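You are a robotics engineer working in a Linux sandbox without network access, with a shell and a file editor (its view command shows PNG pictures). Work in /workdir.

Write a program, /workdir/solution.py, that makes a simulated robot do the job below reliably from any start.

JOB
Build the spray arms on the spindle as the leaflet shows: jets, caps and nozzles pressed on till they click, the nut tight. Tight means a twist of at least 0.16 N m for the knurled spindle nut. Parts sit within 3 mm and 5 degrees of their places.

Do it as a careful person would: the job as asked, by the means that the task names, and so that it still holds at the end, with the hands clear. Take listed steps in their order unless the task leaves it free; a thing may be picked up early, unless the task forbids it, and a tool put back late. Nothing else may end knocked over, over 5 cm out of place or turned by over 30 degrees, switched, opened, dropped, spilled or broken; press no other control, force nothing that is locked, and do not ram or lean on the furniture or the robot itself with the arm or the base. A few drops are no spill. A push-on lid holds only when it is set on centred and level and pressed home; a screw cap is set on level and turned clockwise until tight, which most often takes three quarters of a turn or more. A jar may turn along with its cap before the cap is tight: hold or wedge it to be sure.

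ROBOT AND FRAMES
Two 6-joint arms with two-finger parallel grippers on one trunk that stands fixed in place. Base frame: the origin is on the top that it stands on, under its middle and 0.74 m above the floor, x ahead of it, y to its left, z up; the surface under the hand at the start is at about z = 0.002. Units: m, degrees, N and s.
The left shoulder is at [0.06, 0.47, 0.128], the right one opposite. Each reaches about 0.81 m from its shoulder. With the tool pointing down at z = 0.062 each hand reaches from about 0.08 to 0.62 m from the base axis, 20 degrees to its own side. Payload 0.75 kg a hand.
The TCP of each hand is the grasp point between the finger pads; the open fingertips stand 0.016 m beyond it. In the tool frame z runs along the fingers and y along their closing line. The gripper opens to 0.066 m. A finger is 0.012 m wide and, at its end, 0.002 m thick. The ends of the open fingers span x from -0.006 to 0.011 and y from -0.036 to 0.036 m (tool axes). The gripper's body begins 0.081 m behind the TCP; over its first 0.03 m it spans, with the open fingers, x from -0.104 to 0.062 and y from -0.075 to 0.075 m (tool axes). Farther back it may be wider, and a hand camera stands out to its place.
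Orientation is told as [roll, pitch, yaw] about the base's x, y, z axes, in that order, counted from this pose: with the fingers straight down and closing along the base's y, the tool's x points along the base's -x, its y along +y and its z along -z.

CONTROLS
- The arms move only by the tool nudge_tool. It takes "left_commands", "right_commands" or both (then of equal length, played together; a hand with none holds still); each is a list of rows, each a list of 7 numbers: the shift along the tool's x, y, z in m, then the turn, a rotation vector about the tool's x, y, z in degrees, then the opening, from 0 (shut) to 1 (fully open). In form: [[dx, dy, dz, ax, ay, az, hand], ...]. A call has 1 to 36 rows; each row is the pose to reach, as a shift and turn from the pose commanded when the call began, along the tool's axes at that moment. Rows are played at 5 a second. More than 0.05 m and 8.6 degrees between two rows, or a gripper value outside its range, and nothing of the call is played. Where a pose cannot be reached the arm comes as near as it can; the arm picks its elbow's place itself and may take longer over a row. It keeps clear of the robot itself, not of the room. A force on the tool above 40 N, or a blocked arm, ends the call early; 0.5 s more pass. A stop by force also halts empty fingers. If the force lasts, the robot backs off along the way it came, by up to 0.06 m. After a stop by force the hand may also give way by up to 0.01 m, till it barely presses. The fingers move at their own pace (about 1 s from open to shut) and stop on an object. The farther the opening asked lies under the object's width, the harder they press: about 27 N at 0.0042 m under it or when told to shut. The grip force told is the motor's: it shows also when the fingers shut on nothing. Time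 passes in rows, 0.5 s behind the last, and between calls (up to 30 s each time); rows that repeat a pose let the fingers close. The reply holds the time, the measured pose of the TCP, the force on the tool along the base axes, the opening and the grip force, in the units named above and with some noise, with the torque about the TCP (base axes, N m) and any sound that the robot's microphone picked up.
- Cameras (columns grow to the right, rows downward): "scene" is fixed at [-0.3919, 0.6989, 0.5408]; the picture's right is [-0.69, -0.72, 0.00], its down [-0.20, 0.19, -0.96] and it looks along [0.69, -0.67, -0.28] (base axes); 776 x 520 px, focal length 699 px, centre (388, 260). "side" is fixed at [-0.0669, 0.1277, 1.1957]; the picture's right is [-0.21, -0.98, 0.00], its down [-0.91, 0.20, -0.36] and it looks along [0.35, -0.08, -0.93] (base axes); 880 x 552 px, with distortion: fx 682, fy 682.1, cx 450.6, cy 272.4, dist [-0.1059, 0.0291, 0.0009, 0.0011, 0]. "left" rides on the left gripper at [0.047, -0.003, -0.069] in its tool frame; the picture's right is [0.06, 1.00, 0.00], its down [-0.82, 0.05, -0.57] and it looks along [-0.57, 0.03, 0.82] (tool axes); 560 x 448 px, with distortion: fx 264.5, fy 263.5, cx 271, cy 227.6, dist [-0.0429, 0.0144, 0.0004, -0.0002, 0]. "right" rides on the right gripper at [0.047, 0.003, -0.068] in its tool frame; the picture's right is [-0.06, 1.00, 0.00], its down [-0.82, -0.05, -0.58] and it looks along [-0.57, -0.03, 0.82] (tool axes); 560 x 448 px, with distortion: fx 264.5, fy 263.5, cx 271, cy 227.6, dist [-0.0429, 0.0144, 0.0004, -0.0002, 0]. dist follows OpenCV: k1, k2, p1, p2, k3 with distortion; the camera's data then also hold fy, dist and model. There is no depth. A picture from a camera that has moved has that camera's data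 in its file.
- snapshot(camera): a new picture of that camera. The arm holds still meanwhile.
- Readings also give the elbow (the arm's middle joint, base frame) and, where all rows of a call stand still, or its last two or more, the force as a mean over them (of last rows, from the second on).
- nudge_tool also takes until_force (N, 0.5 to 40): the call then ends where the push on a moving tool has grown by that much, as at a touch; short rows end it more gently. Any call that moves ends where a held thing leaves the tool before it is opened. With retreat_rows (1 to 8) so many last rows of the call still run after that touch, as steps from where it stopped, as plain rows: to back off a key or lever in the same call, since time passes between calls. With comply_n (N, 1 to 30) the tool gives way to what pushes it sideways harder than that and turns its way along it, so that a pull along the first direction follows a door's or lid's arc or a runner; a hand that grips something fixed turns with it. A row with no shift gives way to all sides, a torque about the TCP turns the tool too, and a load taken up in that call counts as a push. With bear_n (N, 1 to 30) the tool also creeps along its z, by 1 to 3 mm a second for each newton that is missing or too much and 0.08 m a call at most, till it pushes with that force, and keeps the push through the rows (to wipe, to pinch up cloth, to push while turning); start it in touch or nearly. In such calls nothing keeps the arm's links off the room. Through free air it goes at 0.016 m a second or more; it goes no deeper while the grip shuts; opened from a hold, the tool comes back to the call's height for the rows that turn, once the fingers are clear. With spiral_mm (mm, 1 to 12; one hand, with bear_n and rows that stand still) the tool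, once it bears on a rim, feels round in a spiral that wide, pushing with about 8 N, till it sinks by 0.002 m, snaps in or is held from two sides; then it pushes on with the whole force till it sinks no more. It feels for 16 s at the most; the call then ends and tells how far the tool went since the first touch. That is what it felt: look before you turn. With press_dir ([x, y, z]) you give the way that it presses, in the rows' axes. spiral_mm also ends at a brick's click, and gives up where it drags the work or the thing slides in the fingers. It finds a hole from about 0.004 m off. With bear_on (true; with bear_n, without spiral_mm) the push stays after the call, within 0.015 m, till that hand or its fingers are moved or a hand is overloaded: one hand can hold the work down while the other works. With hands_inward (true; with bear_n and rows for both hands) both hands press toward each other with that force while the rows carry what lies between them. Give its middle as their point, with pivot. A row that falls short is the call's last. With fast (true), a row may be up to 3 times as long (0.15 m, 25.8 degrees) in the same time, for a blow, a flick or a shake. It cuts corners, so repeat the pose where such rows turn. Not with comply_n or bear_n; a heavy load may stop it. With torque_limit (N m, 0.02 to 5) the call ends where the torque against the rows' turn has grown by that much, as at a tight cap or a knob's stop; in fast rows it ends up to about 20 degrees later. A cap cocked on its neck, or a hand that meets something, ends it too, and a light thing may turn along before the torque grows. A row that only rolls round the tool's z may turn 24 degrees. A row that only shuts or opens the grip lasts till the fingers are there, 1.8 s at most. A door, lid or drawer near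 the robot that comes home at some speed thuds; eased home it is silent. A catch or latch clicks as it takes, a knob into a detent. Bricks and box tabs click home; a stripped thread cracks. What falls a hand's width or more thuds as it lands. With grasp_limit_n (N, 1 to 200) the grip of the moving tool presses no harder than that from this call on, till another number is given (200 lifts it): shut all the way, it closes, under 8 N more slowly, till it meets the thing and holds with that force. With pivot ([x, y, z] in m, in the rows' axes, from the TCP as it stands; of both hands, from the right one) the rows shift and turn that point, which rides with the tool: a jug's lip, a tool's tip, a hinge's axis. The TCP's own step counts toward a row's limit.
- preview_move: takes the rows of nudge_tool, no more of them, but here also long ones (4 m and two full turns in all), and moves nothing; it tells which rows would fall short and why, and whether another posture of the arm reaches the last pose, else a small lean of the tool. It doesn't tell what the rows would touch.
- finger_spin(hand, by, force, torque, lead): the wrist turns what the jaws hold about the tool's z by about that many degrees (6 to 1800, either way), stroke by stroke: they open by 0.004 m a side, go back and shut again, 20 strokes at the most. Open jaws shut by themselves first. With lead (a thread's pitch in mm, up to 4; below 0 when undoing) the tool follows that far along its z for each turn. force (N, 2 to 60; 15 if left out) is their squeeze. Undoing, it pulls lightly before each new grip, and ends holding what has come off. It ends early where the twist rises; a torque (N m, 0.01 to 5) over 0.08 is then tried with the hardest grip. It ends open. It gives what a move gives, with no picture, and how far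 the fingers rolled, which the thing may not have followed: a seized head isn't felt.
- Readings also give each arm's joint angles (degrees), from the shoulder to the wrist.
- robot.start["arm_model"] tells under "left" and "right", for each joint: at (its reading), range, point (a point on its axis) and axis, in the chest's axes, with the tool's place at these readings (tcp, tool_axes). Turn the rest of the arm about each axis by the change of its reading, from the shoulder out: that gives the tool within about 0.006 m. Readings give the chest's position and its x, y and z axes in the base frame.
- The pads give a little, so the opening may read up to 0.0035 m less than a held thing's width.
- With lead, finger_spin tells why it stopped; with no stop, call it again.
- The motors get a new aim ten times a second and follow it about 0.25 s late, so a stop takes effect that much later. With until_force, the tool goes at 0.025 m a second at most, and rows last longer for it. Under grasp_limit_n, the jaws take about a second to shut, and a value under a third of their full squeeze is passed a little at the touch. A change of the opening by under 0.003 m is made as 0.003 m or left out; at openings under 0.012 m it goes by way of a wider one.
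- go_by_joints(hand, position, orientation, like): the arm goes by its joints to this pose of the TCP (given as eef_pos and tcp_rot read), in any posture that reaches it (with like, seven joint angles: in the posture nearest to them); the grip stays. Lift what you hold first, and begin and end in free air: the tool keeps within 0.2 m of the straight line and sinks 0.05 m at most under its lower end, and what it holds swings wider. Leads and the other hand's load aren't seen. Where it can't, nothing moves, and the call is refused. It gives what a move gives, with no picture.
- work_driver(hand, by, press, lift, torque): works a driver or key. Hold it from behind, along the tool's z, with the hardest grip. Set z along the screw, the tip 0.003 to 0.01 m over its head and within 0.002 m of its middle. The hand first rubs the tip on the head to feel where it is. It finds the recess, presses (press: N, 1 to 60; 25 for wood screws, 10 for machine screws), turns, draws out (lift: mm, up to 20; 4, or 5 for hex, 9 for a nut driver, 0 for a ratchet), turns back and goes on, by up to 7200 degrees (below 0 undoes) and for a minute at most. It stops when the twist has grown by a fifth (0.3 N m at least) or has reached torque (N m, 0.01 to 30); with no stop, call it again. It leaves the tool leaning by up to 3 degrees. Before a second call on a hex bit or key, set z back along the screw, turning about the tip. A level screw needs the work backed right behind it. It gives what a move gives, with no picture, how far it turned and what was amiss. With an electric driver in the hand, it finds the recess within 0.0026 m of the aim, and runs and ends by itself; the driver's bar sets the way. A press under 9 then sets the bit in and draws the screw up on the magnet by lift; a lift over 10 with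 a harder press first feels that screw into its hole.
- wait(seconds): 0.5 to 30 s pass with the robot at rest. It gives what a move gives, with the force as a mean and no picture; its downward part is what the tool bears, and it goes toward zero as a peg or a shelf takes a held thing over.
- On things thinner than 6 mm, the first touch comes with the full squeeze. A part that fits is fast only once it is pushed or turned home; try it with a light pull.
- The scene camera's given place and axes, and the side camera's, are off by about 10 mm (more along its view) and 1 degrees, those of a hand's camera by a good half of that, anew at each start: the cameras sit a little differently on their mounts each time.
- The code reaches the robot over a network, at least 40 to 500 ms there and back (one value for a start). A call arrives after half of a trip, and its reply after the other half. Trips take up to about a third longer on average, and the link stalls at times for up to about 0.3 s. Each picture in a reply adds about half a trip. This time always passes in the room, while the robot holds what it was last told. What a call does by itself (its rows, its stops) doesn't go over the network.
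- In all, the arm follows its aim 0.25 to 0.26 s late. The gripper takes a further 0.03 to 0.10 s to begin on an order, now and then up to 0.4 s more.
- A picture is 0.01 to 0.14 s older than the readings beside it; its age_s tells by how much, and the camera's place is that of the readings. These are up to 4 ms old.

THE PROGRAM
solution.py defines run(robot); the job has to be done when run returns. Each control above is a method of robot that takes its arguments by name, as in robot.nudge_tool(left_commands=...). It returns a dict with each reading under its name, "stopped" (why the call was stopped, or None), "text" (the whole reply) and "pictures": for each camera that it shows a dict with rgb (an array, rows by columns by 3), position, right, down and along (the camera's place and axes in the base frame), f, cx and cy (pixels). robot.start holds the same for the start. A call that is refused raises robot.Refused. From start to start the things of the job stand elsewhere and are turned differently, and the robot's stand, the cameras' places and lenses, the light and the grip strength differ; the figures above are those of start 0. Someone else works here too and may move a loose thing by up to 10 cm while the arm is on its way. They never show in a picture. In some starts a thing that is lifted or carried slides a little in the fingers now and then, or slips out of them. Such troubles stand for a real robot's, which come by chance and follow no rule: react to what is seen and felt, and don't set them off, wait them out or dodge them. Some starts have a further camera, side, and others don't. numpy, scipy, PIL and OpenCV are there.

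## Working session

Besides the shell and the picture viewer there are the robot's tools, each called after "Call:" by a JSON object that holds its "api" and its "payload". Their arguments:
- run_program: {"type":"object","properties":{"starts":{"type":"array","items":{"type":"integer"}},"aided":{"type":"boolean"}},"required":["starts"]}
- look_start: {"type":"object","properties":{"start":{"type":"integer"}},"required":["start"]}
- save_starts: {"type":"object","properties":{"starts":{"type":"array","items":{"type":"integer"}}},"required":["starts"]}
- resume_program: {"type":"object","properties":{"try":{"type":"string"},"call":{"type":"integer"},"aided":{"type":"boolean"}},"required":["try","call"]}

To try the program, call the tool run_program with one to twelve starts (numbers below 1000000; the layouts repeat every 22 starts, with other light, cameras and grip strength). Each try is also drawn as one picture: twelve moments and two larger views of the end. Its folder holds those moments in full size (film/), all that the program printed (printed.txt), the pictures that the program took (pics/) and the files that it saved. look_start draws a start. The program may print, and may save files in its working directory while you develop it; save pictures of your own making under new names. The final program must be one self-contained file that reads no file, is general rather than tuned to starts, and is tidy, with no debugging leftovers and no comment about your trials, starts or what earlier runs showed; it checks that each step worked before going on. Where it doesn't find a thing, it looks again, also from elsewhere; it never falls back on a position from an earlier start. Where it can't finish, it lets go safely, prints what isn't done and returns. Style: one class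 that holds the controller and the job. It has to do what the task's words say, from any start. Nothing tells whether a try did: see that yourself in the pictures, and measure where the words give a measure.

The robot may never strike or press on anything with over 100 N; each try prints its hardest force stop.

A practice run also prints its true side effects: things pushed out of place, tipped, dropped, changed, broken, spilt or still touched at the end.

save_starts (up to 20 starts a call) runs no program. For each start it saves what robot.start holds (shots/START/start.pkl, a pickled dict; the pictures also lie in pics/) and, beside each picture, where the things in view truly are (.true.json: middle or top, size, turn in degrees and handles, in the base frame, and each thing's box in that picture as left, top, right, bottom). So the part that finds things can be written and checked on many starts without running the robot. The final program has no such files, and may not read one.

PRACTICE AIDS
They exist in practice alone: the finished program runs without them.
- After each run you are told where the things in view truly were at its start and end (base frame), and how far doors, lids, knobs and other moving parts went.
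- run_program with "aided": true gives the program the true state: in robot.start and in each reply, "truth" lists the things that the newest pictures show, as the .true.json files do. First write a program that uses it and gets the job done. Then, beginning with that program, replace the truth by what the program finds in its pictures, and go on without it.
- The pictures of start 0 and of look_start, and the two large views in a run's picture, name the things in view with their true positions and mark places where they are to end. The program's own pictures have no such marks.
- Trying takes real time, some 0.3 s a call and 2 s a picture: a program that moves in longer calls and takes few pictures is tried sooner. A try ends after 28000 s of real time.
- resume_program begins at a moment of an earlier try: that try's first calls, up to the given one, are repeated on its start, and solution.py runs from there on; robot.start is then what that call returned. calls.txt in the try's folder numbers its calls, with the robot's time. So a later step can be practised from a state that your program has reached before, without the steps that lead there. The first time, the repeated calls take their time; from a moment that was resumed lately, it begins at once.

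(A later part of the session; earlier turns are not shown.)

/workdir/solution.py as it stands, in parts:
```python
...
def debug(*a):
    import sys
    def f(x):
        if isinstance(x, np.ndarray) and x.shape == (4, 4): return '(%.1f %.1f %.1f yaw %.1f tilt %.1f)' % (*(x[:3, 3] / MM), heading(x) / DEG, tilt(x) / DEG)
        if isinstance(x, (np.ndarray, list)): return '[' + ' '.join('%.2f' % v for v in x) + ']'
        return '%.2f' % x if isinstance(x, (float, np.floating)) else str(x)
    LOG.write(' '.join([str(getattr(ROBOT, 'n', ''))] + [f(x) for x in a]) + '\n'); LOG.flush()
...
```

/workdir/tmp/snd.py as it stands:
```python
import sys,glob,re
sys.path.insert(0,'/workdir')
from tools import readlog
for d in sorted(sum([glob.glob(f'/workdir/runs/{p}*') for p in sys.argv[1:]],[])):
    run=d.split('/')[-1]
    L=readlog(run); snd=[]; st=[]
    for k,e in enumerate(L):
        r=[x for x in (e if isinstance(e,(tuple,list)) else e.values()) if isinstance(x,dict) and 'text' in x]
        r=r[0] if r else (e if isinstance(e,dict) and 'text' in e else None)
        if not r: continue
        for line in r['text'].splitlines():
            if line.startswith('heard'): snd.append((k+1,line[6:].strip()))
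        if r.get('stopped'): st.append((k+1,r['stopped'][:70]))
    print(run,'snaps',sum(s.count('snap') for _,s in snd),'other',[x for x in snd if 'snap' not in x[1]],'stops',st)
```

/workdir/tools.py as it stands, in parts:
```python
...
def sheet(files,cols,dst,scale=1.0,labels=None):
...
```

Call:
{"api": "run_program", "payload": {"starts": [100,101,102,103,104,105,106,107,108,109,110,111]}}

```text
start 100: the program ran to its end; ended at 1527 s after 1092 calls; force stops 0; side effects: none; picture: runs/041_start100/film.png
truly, at the start (base frame, m): bearing ring middle [0.429, -0.295, 0.008], turned -25.0 degrees; wash arm middle [0.484, -0.036, 0.015], turned -92.0 degrees; spacer sleeve middle [0.398, 0.033, 0.013], turned 80.0 degrees; bearing ring middle [0.147, -0.192, 0.006], turned -124.0 degrees; rinse arm middle [0.485, -0.38, 0.017], turned -90.0 degrees; thrust washer middle [0.237, -0.253, 0.007], turned -109.0 degrees; drive jet middle [0.392, -0.36, 0.011], turned -61.0 degrees; wash jet middle [0.293, -0.385, 0.011], turned -158.0 degrees; wash jet middle [0.259, -0.144, 0.011], turned -154.0 degrees; wash jet middle [0.385, 0.132, 0.011], turned 75.0 degrees; wash jet middle [0.264, 0.014, 0.011], turned 163.0 degrees; drive jet middle [0.424, -0.128, 0.011], turned 155.0 degrees; flushing cap middle [0.424, 0.091, 0.01], turned -21.0 degrees; flushing cap middle [0.211, -0.132, 0.008], turned -11.0 degrees; rinse nozzle middle [0.122, -0.275, 0.009], turned 125.0 degrees; rinse nozzle middle [0.36, -0.437, 0.011], turned 81.0 degrees
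truly, at the end (base frame, m): bearing ring middle [0.342, -0.23, 0.108], turned -28.0 degrees; wash arm middle [0.342, -0.23, 0.067], turned -91.0 degrees; spacer sleeve middle [0.342, -0.23, 0.091], turned 59.0 degrees; bearing ring middle [0.342, -0.23, 0.048], turned -127.0 degrees; rinse arm middle [0.342, -0.23, 0.129], turned 180.0 degrees; thrust washer middle [0.342, -0.23, 0.148], turned -87.0 degrees; drive jet middle [0.344, -0.118, 0.081], turned -63.0 degrees; wash jet middle [0.343, -0.15, 0.081], turned -69.0 degrees; wash jet middle [0.341, -0.31, 0.081], turned -66.0 degrees; wash jet middle [0.341, -0.278, 0.081], turned 95.0 degrees; wash jet middle [0.343, -0.182, 0.081], turned 71.0 degrees; drive jet middle [0.34, -0.342, 0.081], turned 154.0 degrees; flushing cap middle [0.34, -0.376, 0.08], turned -72.0 degrees; flushing cap middle [0.344, -0.084, 0.08], turned -13.0 degrees; rinse nozzle middle [0.242, -0.23, 0.138], turned -135.0 degrees; rinse nozzle middle [0.397, -0.23, 0.138], turned 156.0 degrees
The spray arms are built.

start 101: the program ran to its end; ended at 1461 s after 1018 calls; force stops 0; side effects: none; picture: runs/041_start101/film.png
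truly, at the start (base frame, m): bearing ring middle [0.171, -0.217, 0.006], turned 33.0 degrees; wash arm middle [0.485, -0.062, 0.015], turned -90.0 degrees; spacer sleeve middle [0.253, -0.072, 0.013], turned -59.0 degrees; bearing ring middle [0.309, -0.493, 0.008], turned -128.0 degrees; rinse arm middle [0.462, -0.366, 0.017], turned 73.0 degrees; thrust washer middle [0.351, -0.436, 0.007], turned -10.0 degrees; drive jet middle [0.092, -0.316, 0.009], turned 132.0 degrees; wash jet middle [0.305, 0.049, 0.011], turned 90.0 degrees; wash jet middle [0.436, 0.055, 0.011], turned 131.0 degrees; wash jet middle [0.247, -0.35, 0.011], turned 132.0 degrees; wash jet middle [0.287, -0.339, 0.011], turned -134.0 degrees; drive jet middle [0.312, -0.059, 0.011], turned -118.0 degrees; flushing cap middle [0.425, -0.207, 0.01], turned 177.0 degrees; flushing cap middle [0.421, 0.006, 0.01], turned -163.0 degrees; rinse nozzle middle [0.24, -0.245, 0.011], turned -118.0 degrees; rinse nozzle middle [0.378, -0.533, 0.011], turned 173.0 degrees
truly, at the end (base frame, m): bearing ring middle [0.342, -0.23, 0.048], turned 24.0 degrees; wash arm middle [0.342, -0.23, 0.067], turned -90.0 degrees; spacer sleeve middle [0.342, -0.23, 0.091], turned -62.0 degrees; bearing ring middle [0.342, -0.23, 0.108], turned -132.0 degrees; rinse arm middle [0.342, -0.23, 0.129], turned 0.0 degrees; thrust washer middle [0.342, -0.23, 0.148], turned -91.0 degrees; drive jet middle [0.343, -0.342, 0.081], turned 141.0 degrees; wash jet middle [0.342, -0.15, 0.081], turned 179.0 degrees; wash jet middle [0.343, -0.31, 0.081], turned -179.0 degrees; wash jet middle [0.342, -0.182, 0.081], turned 40.0 degrees; wash jet middle [0.342, -0.278, 0.081], turned -46.0 degrees; drive jet middle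 [0.342, -0.118, 0.081], turned -101.0 degrees; flushing cap middle [0.342, -0.084, 0.08], turned -164.0 degrees; flushing cap middle [0.343, -0.376, 0.08], turned 158.0 degrees; rinse nozzle middle [0.442, -0.231, 0.139], turned -19.0 degrees; rinse nozzle middle [0.242, -0.229, 0.138], turned -108.0 degrees
Trouble: the wash arm is no longer where it was
Trouble: the rinse nozzle has shifted in the fingers
The spray arms are built.

start 102: the program ran to its end; ended at 1407 s after 1072 calls; force stops 0; side effects: none; picture: runs/041_start102/film.png
truly, at the start (base frame, m): bearing ring middle [0.383, -0.339, 0.008], turned 90.0 degrees; wash arm middle [0.483, -0.091, 0.015], turned -92.0 degrees; spacer sleeve middle [0.424, -0.267, 0.013], turned -27.0 degrees; bearing ring middle [0.402, -0.53, 0.008], turned -71.0 degrees; rinse arm middle [0.483, -0.388, 0.017], turned -92.0 degrees; thrust washer middle [0.249, -0.506, 0.007], turned -95.0 degrees; drive jet middle [0.29, -0.121, 0.011], turned 61.0 degrees; wash jet middle [0.259, -0.272, 0.011], turned 75.0 degrees; wash jet middle [0.285, 0.007, 0.011], turned 85.0 degrees; wash jet middle [0.118, -0.222, 0.009], turned 172.0 degrees; wash jet middle [0.216, -0.228, 0.01], turned -3.0 degrees; drive jet middle [0.404, -0.124, 0.011], turned -162.0 degrees; flushing cap middle [0.235, 0.022, 0.01], turned -88.0 degrees; flushing cap middle [0.366, 0.043, 0.01], turned -5.0 degrees; rinse nozzle middle [0.287, -0.383, 0.011], turned 119.0 degrees; rinse nozzle middle [0.414, -0.437, 0.011], turned -94.0 degrees
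truly, at the end (base frame, m): bearing ring middle [0.342, -0.23, 0.048], turned 91.0 degrees; wash arm middle [0.342, -0.23, 0.067], turned -91.0 degrees; spacer sleeve middle [0.342, -0.23, 0.091], turned -30.0 degrees; bearing ring middle [0.342, -0.23, 0.108], turned -73.0 degrees; rinse arm middle [0.342, -0.23, 0.129], turned 178.0 degrees; thrust washer middle [0.342, -0.23, 0.148], turned -94.0 degrees; drive jet middle [0.344, -0.118, 0.081], turned 62.0 degrees; wash jet middle [0.343, -0.182, 0.081], turned -16.0 degrees; wash jet middle [0.341, -0.278, 0.081], turned 175.0 degrees; wash jet middle [0.341, -0.31, 0.081], turned -97.0 degrees; wash jet middle [0.343, -0.15, 0.081], turned 147.0 degrees; drive jet middle [0.34, -0.342, 0.081], turned 166.0 degrees; flushing cap middle [0.34, -0.376, 0.08], turned -86.0 degrees; flushing cap middle [0.344, -0.084, 0.08], turned -53.0 degrees; rinse nozzle middle [0.397, -0.231, 0.138], turned -153.0 degrees; rinse nozzle middle [0.242, -0.227, 0.137], turned -24.0 degrees
Trouble: the flushing cap has shifted in the fingers
The spray arms are built.

start 103: the program ran to its end; ended at 1736 s after 1380 calls; force stops 0; side effects: none; picture: runs/041_start103/film.png
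truly, at the start (base frame, m): bearing ring middle [0.426, -0.249, 0.008], turned -159.0 degrees; wash arm middle [0.486, -0.032, 0.015], turned -90.0 degrees; spacer sleeve middle [0.235, -0.053, 0.013], turned 1.0 degrees; bearing ring middle [0.334, -0.497, 0.008], turned 61.0 degrees; rinse arm middle [0.485, -0.38, 0.017], turned -90.0 degrees; thrust washer middle [0.551, -0.506, 0.007], turned -16.0 degrees; drive jet middle [0.188, -0.109, 0.009], turned 117.0 degrees; wash jet middle [0.248, -0.19, 0.011], turned 39.0 degrees; wash jet middle [0.265, -0.14, 0.011], turned 146.0 degrees; wash jet middle [0.06, -0.16, 0.009], turned -154.0 degrees; wash jet middle [0.195, -0.275, 0.009], turned 75.0 degrees; drive jet middle [0.273, -0.374, 0.011], turned -155.0 degrees; flushing cap middle [0.298, 0.054, 0.01], turned -35.0 degrees; flushing cap middle [0.418, 0.036, 0.01], turned 126.0 degrees; rinse nozzle middle [0.433, -0.5, 0.011], turned -67.0 degrees; rinse nozzle middle [0.284, -0.422, 0.011], turned 54.0 degrees
truly, at the end (base frame, m): bearing ring middle [0.342, -0.23, 0.048], turned -161.0 degrees; wash arm middle [0.342, -0.23, 0.067], turned -91.0 degrees; spacer sleeve middle [0.342, -0.23, 0.091], turned 0.0 degrees; bearing ring middle [0.342, -0.23, 0.108], turned 59.0 degrees; rinse arm middle [0.342, -0.23, 0.129], turned -180.0 degrees; thrust washer middle [0.342, -0.23, 0.148], turned -29.0 degrees; drive jet middle [0.344, -0.118, 0.081], turned 114.0 degrees; wash jet middle [0.342, -0.278, 0.081], turned 128.0 degrees; wash jet middle [0.341, -0.31, 0.081], turned -126.0 degrees; wash jet middle [0.343, -0.15, 0.081], turned -68.0 degrees; wash jet middle [0.343, -0.182, 0.081], turned -17.0 degrees; drive jet middle [0.341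, -0.342, 0.081], turned -158.0 degrees; flushing cap middle [0.341, -0.376, 0.08], turned -16.0 degrees; flushing cap middle [0.344, -0.084, 0.08], turned 96.0 degrees; rinse nozzle middle [0.287, -0.23, 0.137], turned 26.0 degrees; rinse nozzle middle [0.398, -0.23, 0.138], turned 151.0 degrees
Trouble: the rinse nozzle is no longer where it was
Trouble: the hand does not get to its place
Trouble: the rinse nozzle jams on its stub
The spray arms are built.

start 104: the program ran to its end; ended at 2090 s after 1214 calls; force stops 0; side effects: none; picture: runs/041_start104/film.png
truly, at the start (base frame, m): bearing ring middle [0.162, -0.159, 0.006], turned -55.0 degrees; wash arm middle [0.477, -0.051, 0.015], turned -97.0 degrees; spacer sleeve middle [0.234, -0.265, 0.013], turned 158.0 degrees; bearing ring middle [0.394, -0.45, 0.008], turned -46.0 degrees; rinse arm middle [0.47, -0.36, 0.017], turned -89.0 degrees; thrust washer middle [0.51, -0.51, 0.007], turned 85.0 degrees; drive jet middle [0.598, 0.009, 0.011], turned -167.0 degrees; wash jet middle [0.385, -0.121, 0.011], turned -6.0 degrees; wash jet middle [0.361, -0.039, 0.011], turned -13.0 degrees; wash jet middle [0.145, 0.053, 0.009], turned 107.0 degrees; wash jet middle [0.401, -0.225, 0.011], turned 71.0 degrees; drive jet middle [0.245, -0.061, 0.011], turned 104.0 degrees; flushing cap middle [0.32, 0.065, 0.01], turned 30.0 degrees; flushing cap middle [0.302, -0.014, 0.01], turned 3.0 degrees; rinse nozzle middle [0.314, -0.055, 0.011], turned 25.0 degrees; rinse nozzle middle [0.285, -0.136, 0.011], turned -129.0 degrees
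truly, at the end (base frame, m): bearing ring middle [0.342, -0.23, 0.048], turned -55.0 degrees; wash arm middle [0.342, -0.23, 0.067], turned -90.0 degrees; spacer sleeve middle [0.342, -0.23, 0.091], turned 170.0 degrees; bearing ring middle [0.342, -0.23, 0.108], turned -45.0 degrees; rinse arm middle [0.342, -0.23, 0.129], turned 180.0 degrees; thrust washer middle [0.342, -0.231, 0.148], turned 89.0 degrees; drive jet middle [0.342, -0.118, 0.081], turned -127.0 degrees; wash jet middle [0.342, -0.15, 0.081], turned 81.0 degrees; wash jet middle [0.342, -0.182, 0.081], turned -105.0 degrees; wash jet middle [0.342, -0.278, 0.081], turned -163.0 degrees; wash jet middle [0.342, -0.31, 0.081], turned 161.0 degrees; drive jet middle [0.342, -0.342, 0.081], turned 104.0 degrees; flushing cap middle [0.342, -0.376, 0.08], turned -12.0 degrees; flushing cap middle [0.342, -0.084, 0.08], turned 2.0 degrees; rinse nozzle middle [0.442, -0.231, 0.138], turned 97.0 degrees; rinse nozzle middle [0.242, -0.23, 0.139], turned 90.0 degrees
Trouble: the rinse nozzle has shifted in the fingers
Trouble: the rinse nozzle has shifted in the fingers
The spray arms are built.

start 105: the program ran to its end; ended at 1298 s after 945 calls; force stops 0; side effects: none; picture: runs/041_start105/film.png
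truly, at the start (base frame, m): bearing ring middle [0.167, -0.367, 0.006], turned 169.0 degrees; wash arm middle [0.458, -0.031, 0.015], turned -92.0 degrees; spacer sleeve middle [0.395, -0.354, 0.013], turned -28.0 degrees; bearing ring middle [0.273, -0.202, 0.008], turned -63.0 degrees; rinse arm middle [0.485, -0.378, 0.017], turned -90.0 degrees; thrust washer middle [0.376, -0.468, 0.007], turned 175.0 degrees; drive jet middle [0.198, -0.28, 0.009], turned 133.0 degrees; wash jet middle [0.428, -0.295, 0.011], turned -131.0 degrees; wash jet middle [0.24, 0.025, 0.011], turned 30.0 degrees; wash jet middle [0.386, -0.13, 0.011], turned 76.0 degrees; wash jet middle [0.199, -0.135, 0.009], turned 65.0 degrees; drive jet middle [0.157, -0.05, 0.009], turned -33.0 degrees; flushing cap middle [0.27, 0.085, 0.01], turned 4.0 degrees; flushing cap middle [0.149, -0.281, 0.008], turned -99.0 degrees; rinse nozzle middle [0.286, -0.381, 0.011], turned -163.0 degrees; rinse nozzle middle [0.266, -0.454, 0.011], turned -80.0 degrees
truly, at the end (base frame, m): bearing ring middle [0.342, -0.23, 0.108], turned 118.0 degrees; wash arm middle [0.342, -0.23, 0.067], turned -90.0 degrees; spacer sleeve middle [0.342, -0.23, 0.091], turned -32.0 degrees; bearing ring middle [0.342, -0.23, 0.048], turned -68.0 degrees; rinse arm middle [0.342, -0.23, 0.129], turned -179.0 degrees; thrust washer middle [0.342, -0.23, 0.148], turned 175.0 degrees; drive jet middle [0.342, -0.342, 0.081], turned 131.0 degrees; wash jet middle [0.342, -0.278, 0.081], turned -41.0 degrees; wash jet middle [0.342, -0.31, 0.081], turned -61.0 degrees; wash jet middle [0.343, -0.15, 0.081], turned 165.0 degrees; wash jet middle [0.342, -0.182, 0.081], turned -26.0 degrees; drive jet middle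 [0.343, -0.118, 0.081], turned -35.0 degrees; flushing cap middle [0.342, -0.376, 0.08], turned -47.0 degrees; flushing cap middle [0.343, -0.084, 0.08], turned -101.0 degrees; rinse nozzle middle [0.243, -0.231, 0.138], turned -72.0 degrees; rinse nozzle middle [0.287, -0.231, 0.137], turned 13.0 degrees
The spray arms are built.

start 106: the program ran to its end; ended at 1620 s after 1019 calls; force stops 0; side effects: none; picture: runs/041_start106/film.png
truly, at the start (base frame, m): bearing ring middle [0.39, -0.057, 0.008], turned -75.0 degrees; wash arm middle [0.45, -0.032, 0.015], turned -90.0 degrees; spacer sleeve middle [0.166, -0.249, 0.011], turned -86.0 degrees; bearing ring middle [0.218, -0.474, 0.007], turned -4.0 degrees; rinse arm middle [0.473, -0.39, 0.017], turned -91.0 degrees; thrust washer middle [0.445, -0.236, 0.007], turned -154.0 degrees; drive jet middle [0.32, -0.027, 0.011], turned -99.0 degrees; wash jet middle [0.314, 0.074, 0.011], turned -50.0 degrees; wash jet middle [0.349, 0.027, 0.011], turned 169.0 degrees; wash jet middle [0.216, -0.319, 0.009], turned -89.0 degrees; wash jet middle [0.253, -0.147, 0.011], turned 137.0 degrees; drive jet middle [0.133, -0.019, 0.009], turned -16.0 degrees; flushing cap middle [0.252, -0.195, 0.01], turned 125.0 degrees; flushing cap middle [0.277, -0.058, 0.01], turned 34.0 degrees; rinse nozzle middle [0.186, -0.128, 0.009], turned 158.0 degrees; rinse nozzle middle [0.255, -0.411, 0.011], turned 79.0 degrees
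truly, at the end (base frame, m): bearing ring middle [0.342, -0.23, 0.048], turned -78.0 degrees; wash arm middle [0.342, -0.23, 0.067], turned -91.0 degrees; spacer sleeve middle [0.342, -0.23, 0.091], turned -86.0 degrees; bearing ring middle [0.342, -0.23, 0.108], turned 1.0 degrees; rinse arm middle [0.342, -0.23, 0.129], turned -180.0 degrees; thrust washer middle [0.342, -0.23, 0.148], turned -151.0 degrees; drive jet middle [0.341, -0.342, 0.081], turned -50.0 degrees; wash jet middle [0.343, -0.15, 0.081], turned -19.0 degrees; wash jet middle [0.342, -0.278, 0.081], turned -102.0 degrees; wash jet middle [0.343, -0.182, 0.081], turned -180.0 degrees; wash jet middle [0.341, -0.31, 0.081], turned -132.0 degrees; drive jet middle [0.343, -0.118, 0.081], turned -17.0 degrees; flushing cap middle [0.344, -0.084, 0.08], turned 111.0 degrees; flushing cap middle [0.341, -0.376, 0.08], turned 33.0 degrees; rinse nozzle middle [0.442, -0.229, 0.137], turned -111.0 degrees; rinse nozzle middle [0.242, -0.231, 0.137], turned 165.0 degrees
Trouble: the rinse nozzle is no longer where it was
The spray arms are built.

start 107: the program ran to its end; ended at 1629 s after 1100 calls; force stops 0; side effects: none; picture: runs/041_start107/film.png
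truly, at the start (base frame, m): bearing ring middle [0.424, -0.3, 0.008], turned 94.0 degrees; wash arm middle [0.444, -0.03, 0.015], turned -86.0 degrees; spacer sleeve middle [0.34, -0.004, 0.013], turned 105.0 degrees; bearing ring middle [0.261, -0.203, 0.008], turned -75.0 degrees; rinse arm middle [0.493, -0.357, 0.017], turned -86.0 degrees; thrust washer middle [0.205, -0.102, 0.005], turned -56.0 degrees; drive jet middle [0.295, 0.044, 0.011], turned 139.0 degrees; wash jet middle [0.442, -0.253, 0.011], turned -23.0 degrees; wash jet middle [0.209, -0.217, 0.009], turned 103.0 degrees; wash jet middle [0.284, -0.318, 0.011], turned 120.0 degrees; wash jet middle [0.403, -0.235, 0.011], turned 132.0 degrees; drive jet middle [0.286, 0.091, 0.011], turned -67.0 degrees; flushing cap middle [0.14, -0.052, 0.008], turned 28.0 degrees; flushing cap middle [0.277, -0.009, 0.01], turned 60.0 degrees; rinse nozzle middle [0.36, -0.412, 0.011], turned -16.0 degrees; rinse nozzle middle [0.329, -0.061, 0.011], turned 51.0 degrees
truly, at the end (base frame, m): bearing ring middle [0.342, -0.23, 0.108], turned 94.0 degrees; wash arm middle [0.342, -0.23, 0.067], turned -90.0 degrees; spacer sleeve middle [0.342, -0.23, 0.091], turned 108.0 degrees; bearing ring middle [0.342, -0.23, 0.048], turned -75.0 degrees; rinse arm middle [0.342, -0.23, 0.129], turned -1.0 degrees; thrust washer middle [0.342, -0.23, 0.148], turned -56.0 degrees; drive jet middle [0.342, -0.342, 0.081], turned 139.0 degrees; wash jet middle [0.342, -0.182, 0.081], turned -113.0 degrees; wash jet middle [0.342, -0.278, 0.081], turned -165.0 degrees; wash jet middle [0.342, -0.31, 0.081], turned -166.0 degrees; wash jet middle [0.343, -0.15, 0.081], turned -138.0 degrees; drive jet middle [0.343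, -0.118, 0.081], turned -100.0 degrees; flushing cap middle [0.341, -0.376, 0.08], turned 16.0 degrees; flushing cap middle [0.343, -0.084, 0.08], turned 60.0 degrees; rinse nozzle middle [0.442, -0.232, 0.138], turned 71.0 degrees; rinse nozzle middle [0.242, -0.228, 0.138], turned -107.0 degrees
Trouble: the wash arm has slipped out of the fingers
Trouble: the rinse nozzle jams on its stub
The spray arms are built.

start 108: the program ran to its end; ended at 1809 s after 1054 calls; force stops 0; side effects: none; picture: runs/041_start108/film.png
truly, at the start (base frame, m): bearing ring middle [0.248, -0.293, 0.008], turned -36.0 degrees; wash arm middle [0.478, -0.048, 0.015], turned -89.0 degrees; spacer sleeve middle [0.185, -0.005, 0.011], turned -41.0 degrees; bearing ring middle [0.417, -0.341, 0.008], turned 84.0 degrees; rinse arm middle [0.488, -0.38, 0.017], turned -94.0 degrees; thrust washer middle [0.233, -0.215, 0.007], turned 127.0 degrees; drive jet middle [0.384, -0.046, 0.011], turned 164.0 degrees; wash jet middle [0.186, -0.142, 0.009], turned -128.0 degrees; wash jet middle [0.277, -0.106, 0.011], turned -105.0 degrees; wash jet middle [0.317, -0.354, 0.011], turned 42.0 degrees; wash jet middle [0.412, -0.149, 0.011], turned -150.0 degrees; drive jet middle [0.395, 0.08, 0.011], turned 128.0 degrees; flushing cap middle [0.327, 0.073, 0.01], turned -142.0 degrees; flushing cap middle [0.322, -0.023, 0.01], turned -4.0 degrees; rinse nozzle middle [0.276, -0.147, 0.011], turned 7.0 degrees; rinse nozzle middle [0.32, -0.403, 0.011], turned 82.0 degrees
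truly, at the end (base frame, m): bearing ring middle [0.342, -0.23, 0.048], turned -39.0 degrees; wash arm middle [0.342, -0.23, 0.067], turned -89.0 degrees; spacer sleeve middle [0.342, -0.23, 0.091], turned -36.0 degrees; bearing ring middle [0.342, -0.23, 0.108], turned 111.0 degrees; rinse arm middle [0.342, -0.23, 0.129], turned -180.0 degrees; thrust washer middle [0.342, -0.23, 0.148], turned 108.0 degrees; drive jet middle [0.341, -0.118, 0.081], turned 165.0 degrees; wash jet middle [0.342, -0.182, 0.081], turned 144.0 degrees; wash jet middle [0.343, -0.31, 0.081], turned -14.0 degrees; wash jet middle [0.341, -0.15, 0.081], turned 135.0 degrees; wash jet middle [0.343, -0.278, 0.081], turned -27.0 degrees; drive jet middle [0.344, -0.342, 0.081], turned 89.0 degrees; flushing cap middle [0.344, -0.376, 0.08], turned -168.0 degrees; flushing cap middle [0.341, -0.084, 0.08], turned 38.0 degrees; rinse nozzle middle [0.443, -0.23, 0.138], turned 103.0 degrees; rinse nozzle middle [0.243, -0.23, 0.137], turned 134.0 degrees
The spray arms are built.

start 109: the program ran to its end; ended at 1478 s after 1076 calls; force stops 0; side effects: none; picture: runs/041_start109/film.png
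truly, at the start (base frame, m): bearing ring middle [0.231, -0.157, 0.008], turned 163.0 degrees; wash arm middle [0.485, -0.062, 0.015], turned -90.0 degrees; spacer sleeve middle [0.153, -0.375, 0.011], turned -102.0 degrees; bearing ring middle [0.203, -0.455, 0.006], turned -74.0 degrees; rinse arm middle [0.48, -0.367, 0.017], turned -93.0 degrees; thrust washer middle [0.421, -0.433, 0.007], turned -36.0 degrees; drive jet middle [0.243, -0.26, 0.011], turned 88.0 degrees; wash jet middle [0.22, -0.071, 0.01], turned -66.0 degrees; wash jet middle [0.379, -0.295, 0.011], turned -40.0 degrees; wash jet middle [0.427, -0.226, 0.011], turned 11.0 degrees; wash jet middle [0.352, 0.085, 0.011], turned -163.0 degrees; drive jet middle [0.413, -0.334, 0.011], turned -119.0 degrees; flushing cap middle [0.3, 0.095, 0.01], turned -107.0 degrees; flushing cap middle [0.42, -0.142, 0.01], turned -161.0 degrees; rinse nozzle middle [0.564, -0.536, 0.011], turned -176.0 degrees; rinse nozzle middle [0.365, -0.024, 0.011], turned -43.0 degrees
truly, at the end (base frame, m): bearing ring middle [0.342, -0.23, 0.108], turned 162.0 degrees; wash arm middle [0.342, -0.23, 0.067], turned -91.0 degrees; spacer sleeve middle [0.342, -0.23, 0.091], turned -162.0 degrees; bearing ring middle [0.342, -0.23, 0.048], turned -63.0 degrees; rinse arm middle [0.342, -0.23, 0.129], turned 179.0 degrees; thrust washer middle [0.342, -0.23, 0.148], turned -36.0 degrees; drive jet middle [0.344, -0.118, 0.081], turned 98.0 degrees; wash jet middle [0.343, -0.182, 0.081], turned 112.0 degrees; wash jet middle [0.343, -0.15, 0.081], turned 140.0 degrees; wash jet middle [0.341, -0.31, 0.081], turned 130.0 degrees; wash jet middle [0.342, -0.278, 0.081], turned -133.0 degrees; drive jet middle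 [0.341, -0.342, 0.081], turned -120.0 degrees; flushing cap middle [0.34, -0.376, 0.08], turned -160.0 degrees; flushing cap middle [0.344, -0.084, 0.08], turned -162.0 degrees; rinse nozzle middle [0.242, -0.229, 0.137], turned -85.0 degrees; rinse nozzle middle [0.287, -0.229, 0.137], turned 47.0 degrees
Trouble: the spindle nut is no longer where it was
The spray arms are built.

start 110: the program ran to its end; ended at 1560 s after 984 calls; force stops 0; side effects: none; picture: runs/041_start110/film.png
truly, at the start (base frame, m): bearing ring middle [0.211, -0.231, 0.007], turned -126.0 degrees; wash arm middle [0.475, -0.066, 0.015], turned -91.0 degrees; spacer sleeve middle [0.293, -0.477, 0.013], turned -52.0 degrees; bearing ring middle [0.238, -0.326, 0.008], turned 7.0 degrees; rinse arm middle [0.475, -0.368, 0.017], turned -92.0 degrees; thrust washer middle [0.236, -0.405, 0.007], turned 174.0 degrees; drive jet middle [0.211, -0.075, 0.009], turned 97.0 degrees; wash jet middle [0.394, -0.095, 0.011], turned 148.0 degrees; wash jet middle [0.303, -0.006, 0.011], turned -33.0 degrees; wash jet middle [0.419, -0.028, 0.011], turned 136.0 degrees; wash jet middle [0.421, -0.24, 0.011], turned 100.0 degrees; drive jet middle [0.357, 0.043, 0.011], turned 156.0 degrees; flushing cap middle [0.422, -0.303, 0.01], turned -104.0 degrees; flushing cap middle [0.281, -0.062, 0.01], turned -111.0 degrees; rinse nozzle middle [0.249, -0.512, 0.011], turned -17.0 degrees; rinse nozzle middle [0.163, -0.159, 0.009], turned 106.0 degrees
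truly, at the end (base frame, m): bearing ring middle [0.342, -0.23, 0.048], turned -118.0 degrees; wash arm middle [0.342, -0.23, 0.067], turned -90.0 degrees; spacer sleeve middle [0.342, -0.23, 0.091], turned -51.0 degrees; bearing ring middle [0.342, -0.23, 0.108], turned 2.0 degrees; rinse arm middle [0.342, -0.23, 0.129], turned -179.0 degrees; thrust washer middle [0.342, -0.23, 0.148], turned -179.0 degrees; drive jet middle [0.341, -0.118, 0.081], turned 99.0 degrees; wash jet middle [0.342, -0.15, 0.081], turned -121.0 degrees; wash jet middle [0.342, -0.182, 0.081], turned -123.0 degrees; wash jet middle [0.343, -0.31, 0.081], turned -133.0 degrees; wash jet middle [0.342, -0.278, 0.081], turned 160.0 degrees; drive jet middle [0.343, -0.342, 0.081], turned 114.0 degrees; flushing cap middle [0.343, -0.376, 0.08], turned -104.0 degrees; flushing cap middle [0.341, -0.084, 0.08], turned -111.0 degrees; rinse nozzle middle [0.287, -0.231, 0.138], turned 75.0 degrees; rinse nozzle middle [0.242, -0.232, 0.138], turned -160.0 degrees
The spray arms are built.

start 111: the program ran to its end; ended at 1604 s after 1060 calls; force stops 0; side effects: none; picture: runs/041_start111/film.png
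truly, at the start (base frame, m): bearing ring middle [0.397, -0.41, 0.008], turned 86.0 degrees; wash arm middle [0.477, -0.085, 0.015], turned -92.0 degrees; spacer sleeve middle [0.246, -0.282, 0.013], turned -122.0 degrees; bearing ring middle [0.282, -0.079, 0.008], turned 144.0 degrees; rinse arm middle [0.493, -0.382, 0.017], turned -88.0 degrees; thrust washer middle [0.41, -0.154, 0.007], turned 167.0 degrees; drive jet middle [0.348, 0.074, 0.011], turned -144.0 degrees; wash jet middle [0.436, -0.361, 0.011], turned 95.0 degrees; wash jet middle [0.152, -0.023, 0.009], turned -154.0 degrees; wash jet middle [0.172, -0.074, 0.009], turned 131.0 degrees; wash jet middle [0.372, 0.009, 0.011], turned 54.0 degrees; drive jet middle [0.216, -0.027, 0.009], turned -68.0 degrees; flushing cap middle [0.29, 0.015, 0.01], turned -127.0 degrees; flushing cap middle [0.283, -0.147, 0.01], turned -49.0 degrees; rinse nozzle middle [0.177, -0.223, 0.009], turned 62.0 degrees; rinse nozzle middle [0.279, -0.366, 0.011], turned -127.0 degrees
truly, at the end (base frame, m): bearing ring middle [0.342, -0.23, 0.108], turned 74.0 degrees; wash arm middle [0.342, -0.23, 0.067], turned -91.0 degrees; spacer sleeve middle [0.342, -0.23, 0.091], turned -119.0 degrees; bearing ring middle [0.342, -0.23, 0.048], turned 145.0 degrees; rinse arm middle [0.342, -0.23, 0.129], turned 2.0 degrees; thrust washer middle [0.342, -0.23, 0.148], turned 170.0 degrees; drive jet middle [0.34, -0.342, 0.081], turned 175.0 degrees; wash jet middle [0.341, -0.278, 0.081], turned -174.0 degrees; wash jet middle [0.343, -0.15, 0.081], turned -48.0 degrees; wash jet middle [0.343, -0.182, 0.081], turned 41.0 degrees; wash jet middle [0.341, -0.31, 0.081], turned 145.0 degrees; drive jet middle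 [0.343, -0.118, 0.081], turned -67.0 degrees; flushing cap middle [0.34, -0.376, 0.08], turned -126.0 degrees; flushing cap middle [0.344, -0.084, 0.08], turned -49.0 degrees; rinse nozzle middle [0.442, -0.227, 0.138], turned 155.0 degrees; rinse nozzle middle [0.287, -0.231, 0.137], turned -33.0 degrees
Trouble: the wash jet is no longer where it was
Trouble: the wash jet has shifted in the fingers
The spray arms are built.
```

```bash
cd /workdir; cp solution.py old/solution_041.py; rm -rf old/src041; cp -r src old/src041
python tmp/snd.py 041_ | sed 's/stopped in row [0-9]* (right hand): //g' | cut -c1-220
for s in $(seq 100 111); do echo "== $s: $(grep -E ' nut [0-9]' runs/041_start$s/debug.txt | tail -1 | cut -c1-60) | $(grep -E "twist" runs/041_start$s/debug.txt | awk '{printf "%s ", $NF}')"; done
cat > tmp/pr.py <<'F'
import sys,glob
for r in sorted(sum([glob.glob(f'/workdir/runs/{p}*') for p in sys.argv[1:]],[])):
    cur=None; out=[]
    for l in open(r+'/debug.txt'):
        w=l.split()
        if len(w)>1 and w[1]=='press': cur=[w[2][0]+w[3][:1]+w[4].split('.')[0],[]]; out.append(cur)
        if cur is None: continue
        if len(w)>1 and w[1]=='top': cur[1].append('|')
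        if len(w)>1 and w[1]=='bear':
            if cur[1] and cur[1][-1]!='|': cur[1].pop()
            cur[1].append(w[2]+('*' if w[-1]=='1' else ''))
    print(r[-3:], ' '.join(c[0]+':'+''.join(c[1]) for c in out if '|' in c[1] or not ''.join(c[1]).endswith('*')))
F
python tmp/pr.py 041_
python - <<'F'
import cv2
from tools import sheet
S=list(range(100,112))
sheet([cv2.imread(f'runs/041_start{s}/film.png')[600:1000,20:620] for s in S],3,'tmp/o.png',1.0,labels=S)
F
```

```text
041_start100 snaps 12 other [] stops [(1069, 'the torque grew by the amount asked; t')]
041_start101 snaps 12 other [] stops [(985, 'the torque grew by the amount asked; t')]
041_start102 snaps 12 other [] stops [(1055, 'the torque grew by the amount asked; t')]
041_start103 snaps 12 other [] stops [(1366, 'the torque grew by the amount asked; t')]
041_start104 snaps 12 other [] stops [(1179, 'the torque grew by the amount asked; t')]
041_start105 snaps 12 other [] stops [(931, 'the torque grew by the amount asked; t')]
041_start106 snaps 12 other [] stops [(1006, 'the torque grew by the amount asked; t')]
041_start107 snaps 12 other [] stops [(219, 'the held thing left the tool; the comma'), (1087, 'the torque grew by the amount asked; t')]
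041_start108 snaps 12 other [] stops [(1039, 'the torque grew by the amount asked; t')]
041_start109 snaps 12 other [] stops [(1062, 'the torque grew by the amount asked; t')]
041_start110 snaps 12 other [] stops [(954, 'the torque grew by the amount asked; t')]
041_start111 snaps 12 other [] stops [(1037, 'the torque grew by the amount asked; t')]
== 100: 1066   nut 0.87 (345.0 -233.0 155.7 yaw -0.3 tilt 0.0) | 0.31 0.32 0.54 
== 101: 980   nut 0.76 (352.6 -238.5 154.7 yaw -1.2 tilt 0.0) | 0.31 0.33 0.46 
== 102: 1052   nut 0.68 (329.8 -223.5 155.6 yaw 1.0 tilt 0.0) | 0.25 0.36 0.36 0.40 0.36 0.44 0.57 
== 103: 1363   nut 0.64 (344.1 -236.4 155.9 yaw -0.8 tilt 0.0) | 0.32 0.36 0.42 0.58 
== 104: 1174   nut 0.68 (348.0 -238.7 155.4 yaw -1.0 tilt 0.0) | 0.36 0.33 0.39 0.82 
== 105: 928   nut 0.71 (347.9 -234.4 155.6 yaw -0.6 tilt 0.0) | 0.34 0.34 0.43 0.92 
== 106: 1003   nut 0.69 (336.5 -231.6 155.4 yaw 0.0 tilt 0.0) | 0.31 0.29 0.61 
== 107: 1084   nut 0.70 (342.7 -229.7 155.6 yaw 0.1 tilt 0.0) | 0.34 0.36 0.60 
== 108: 1034   nut 0.71 (333.0 -220.4 155.6 yaw 1.4 tilt 0.0) | 0.29 0.33 0.31 0.42 0.82 
== 109: 1057   nut 0.73 (345.6 -233.6 155.8 yaw -0.4 tilt 0.0) | 0.30 0.38 0.36 0.54 
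== 110: 948   nut 0.86 (343.4 -232.2 155.2 yaw -0.3 tilt 0.0) | 0.34 0.36 0.41 0.56 
== 111: 1034   nut 0.66 (339.9 -224.1 155.6 yaw 0.9 tilt 0.0) | 0.34 0.35 0.48 
100 wj80: rn-100:18|14* rn100:22|22* rn-55:18|14* rn55:22|22*
101 rn-100:18 rn100: rn100:26|22*
102 fc-146: rn100:26|22* rn55:26|22*
103 rn-100:18|18* rn100:18 rn100:26|22* rn-55:18|18* rn55:18|18*
104 rn-100:18|14* rn100: rn100:22 rn55:
105 rn100:22|18*
106 rn-100:18|18* rn-55:18|18*
107 rn100:22 rn100:22|18* rn-55:18|18* rn55:18
108 
109 
110 
111 wj-80: wj80: wj-48: rn-55:22|22*
```

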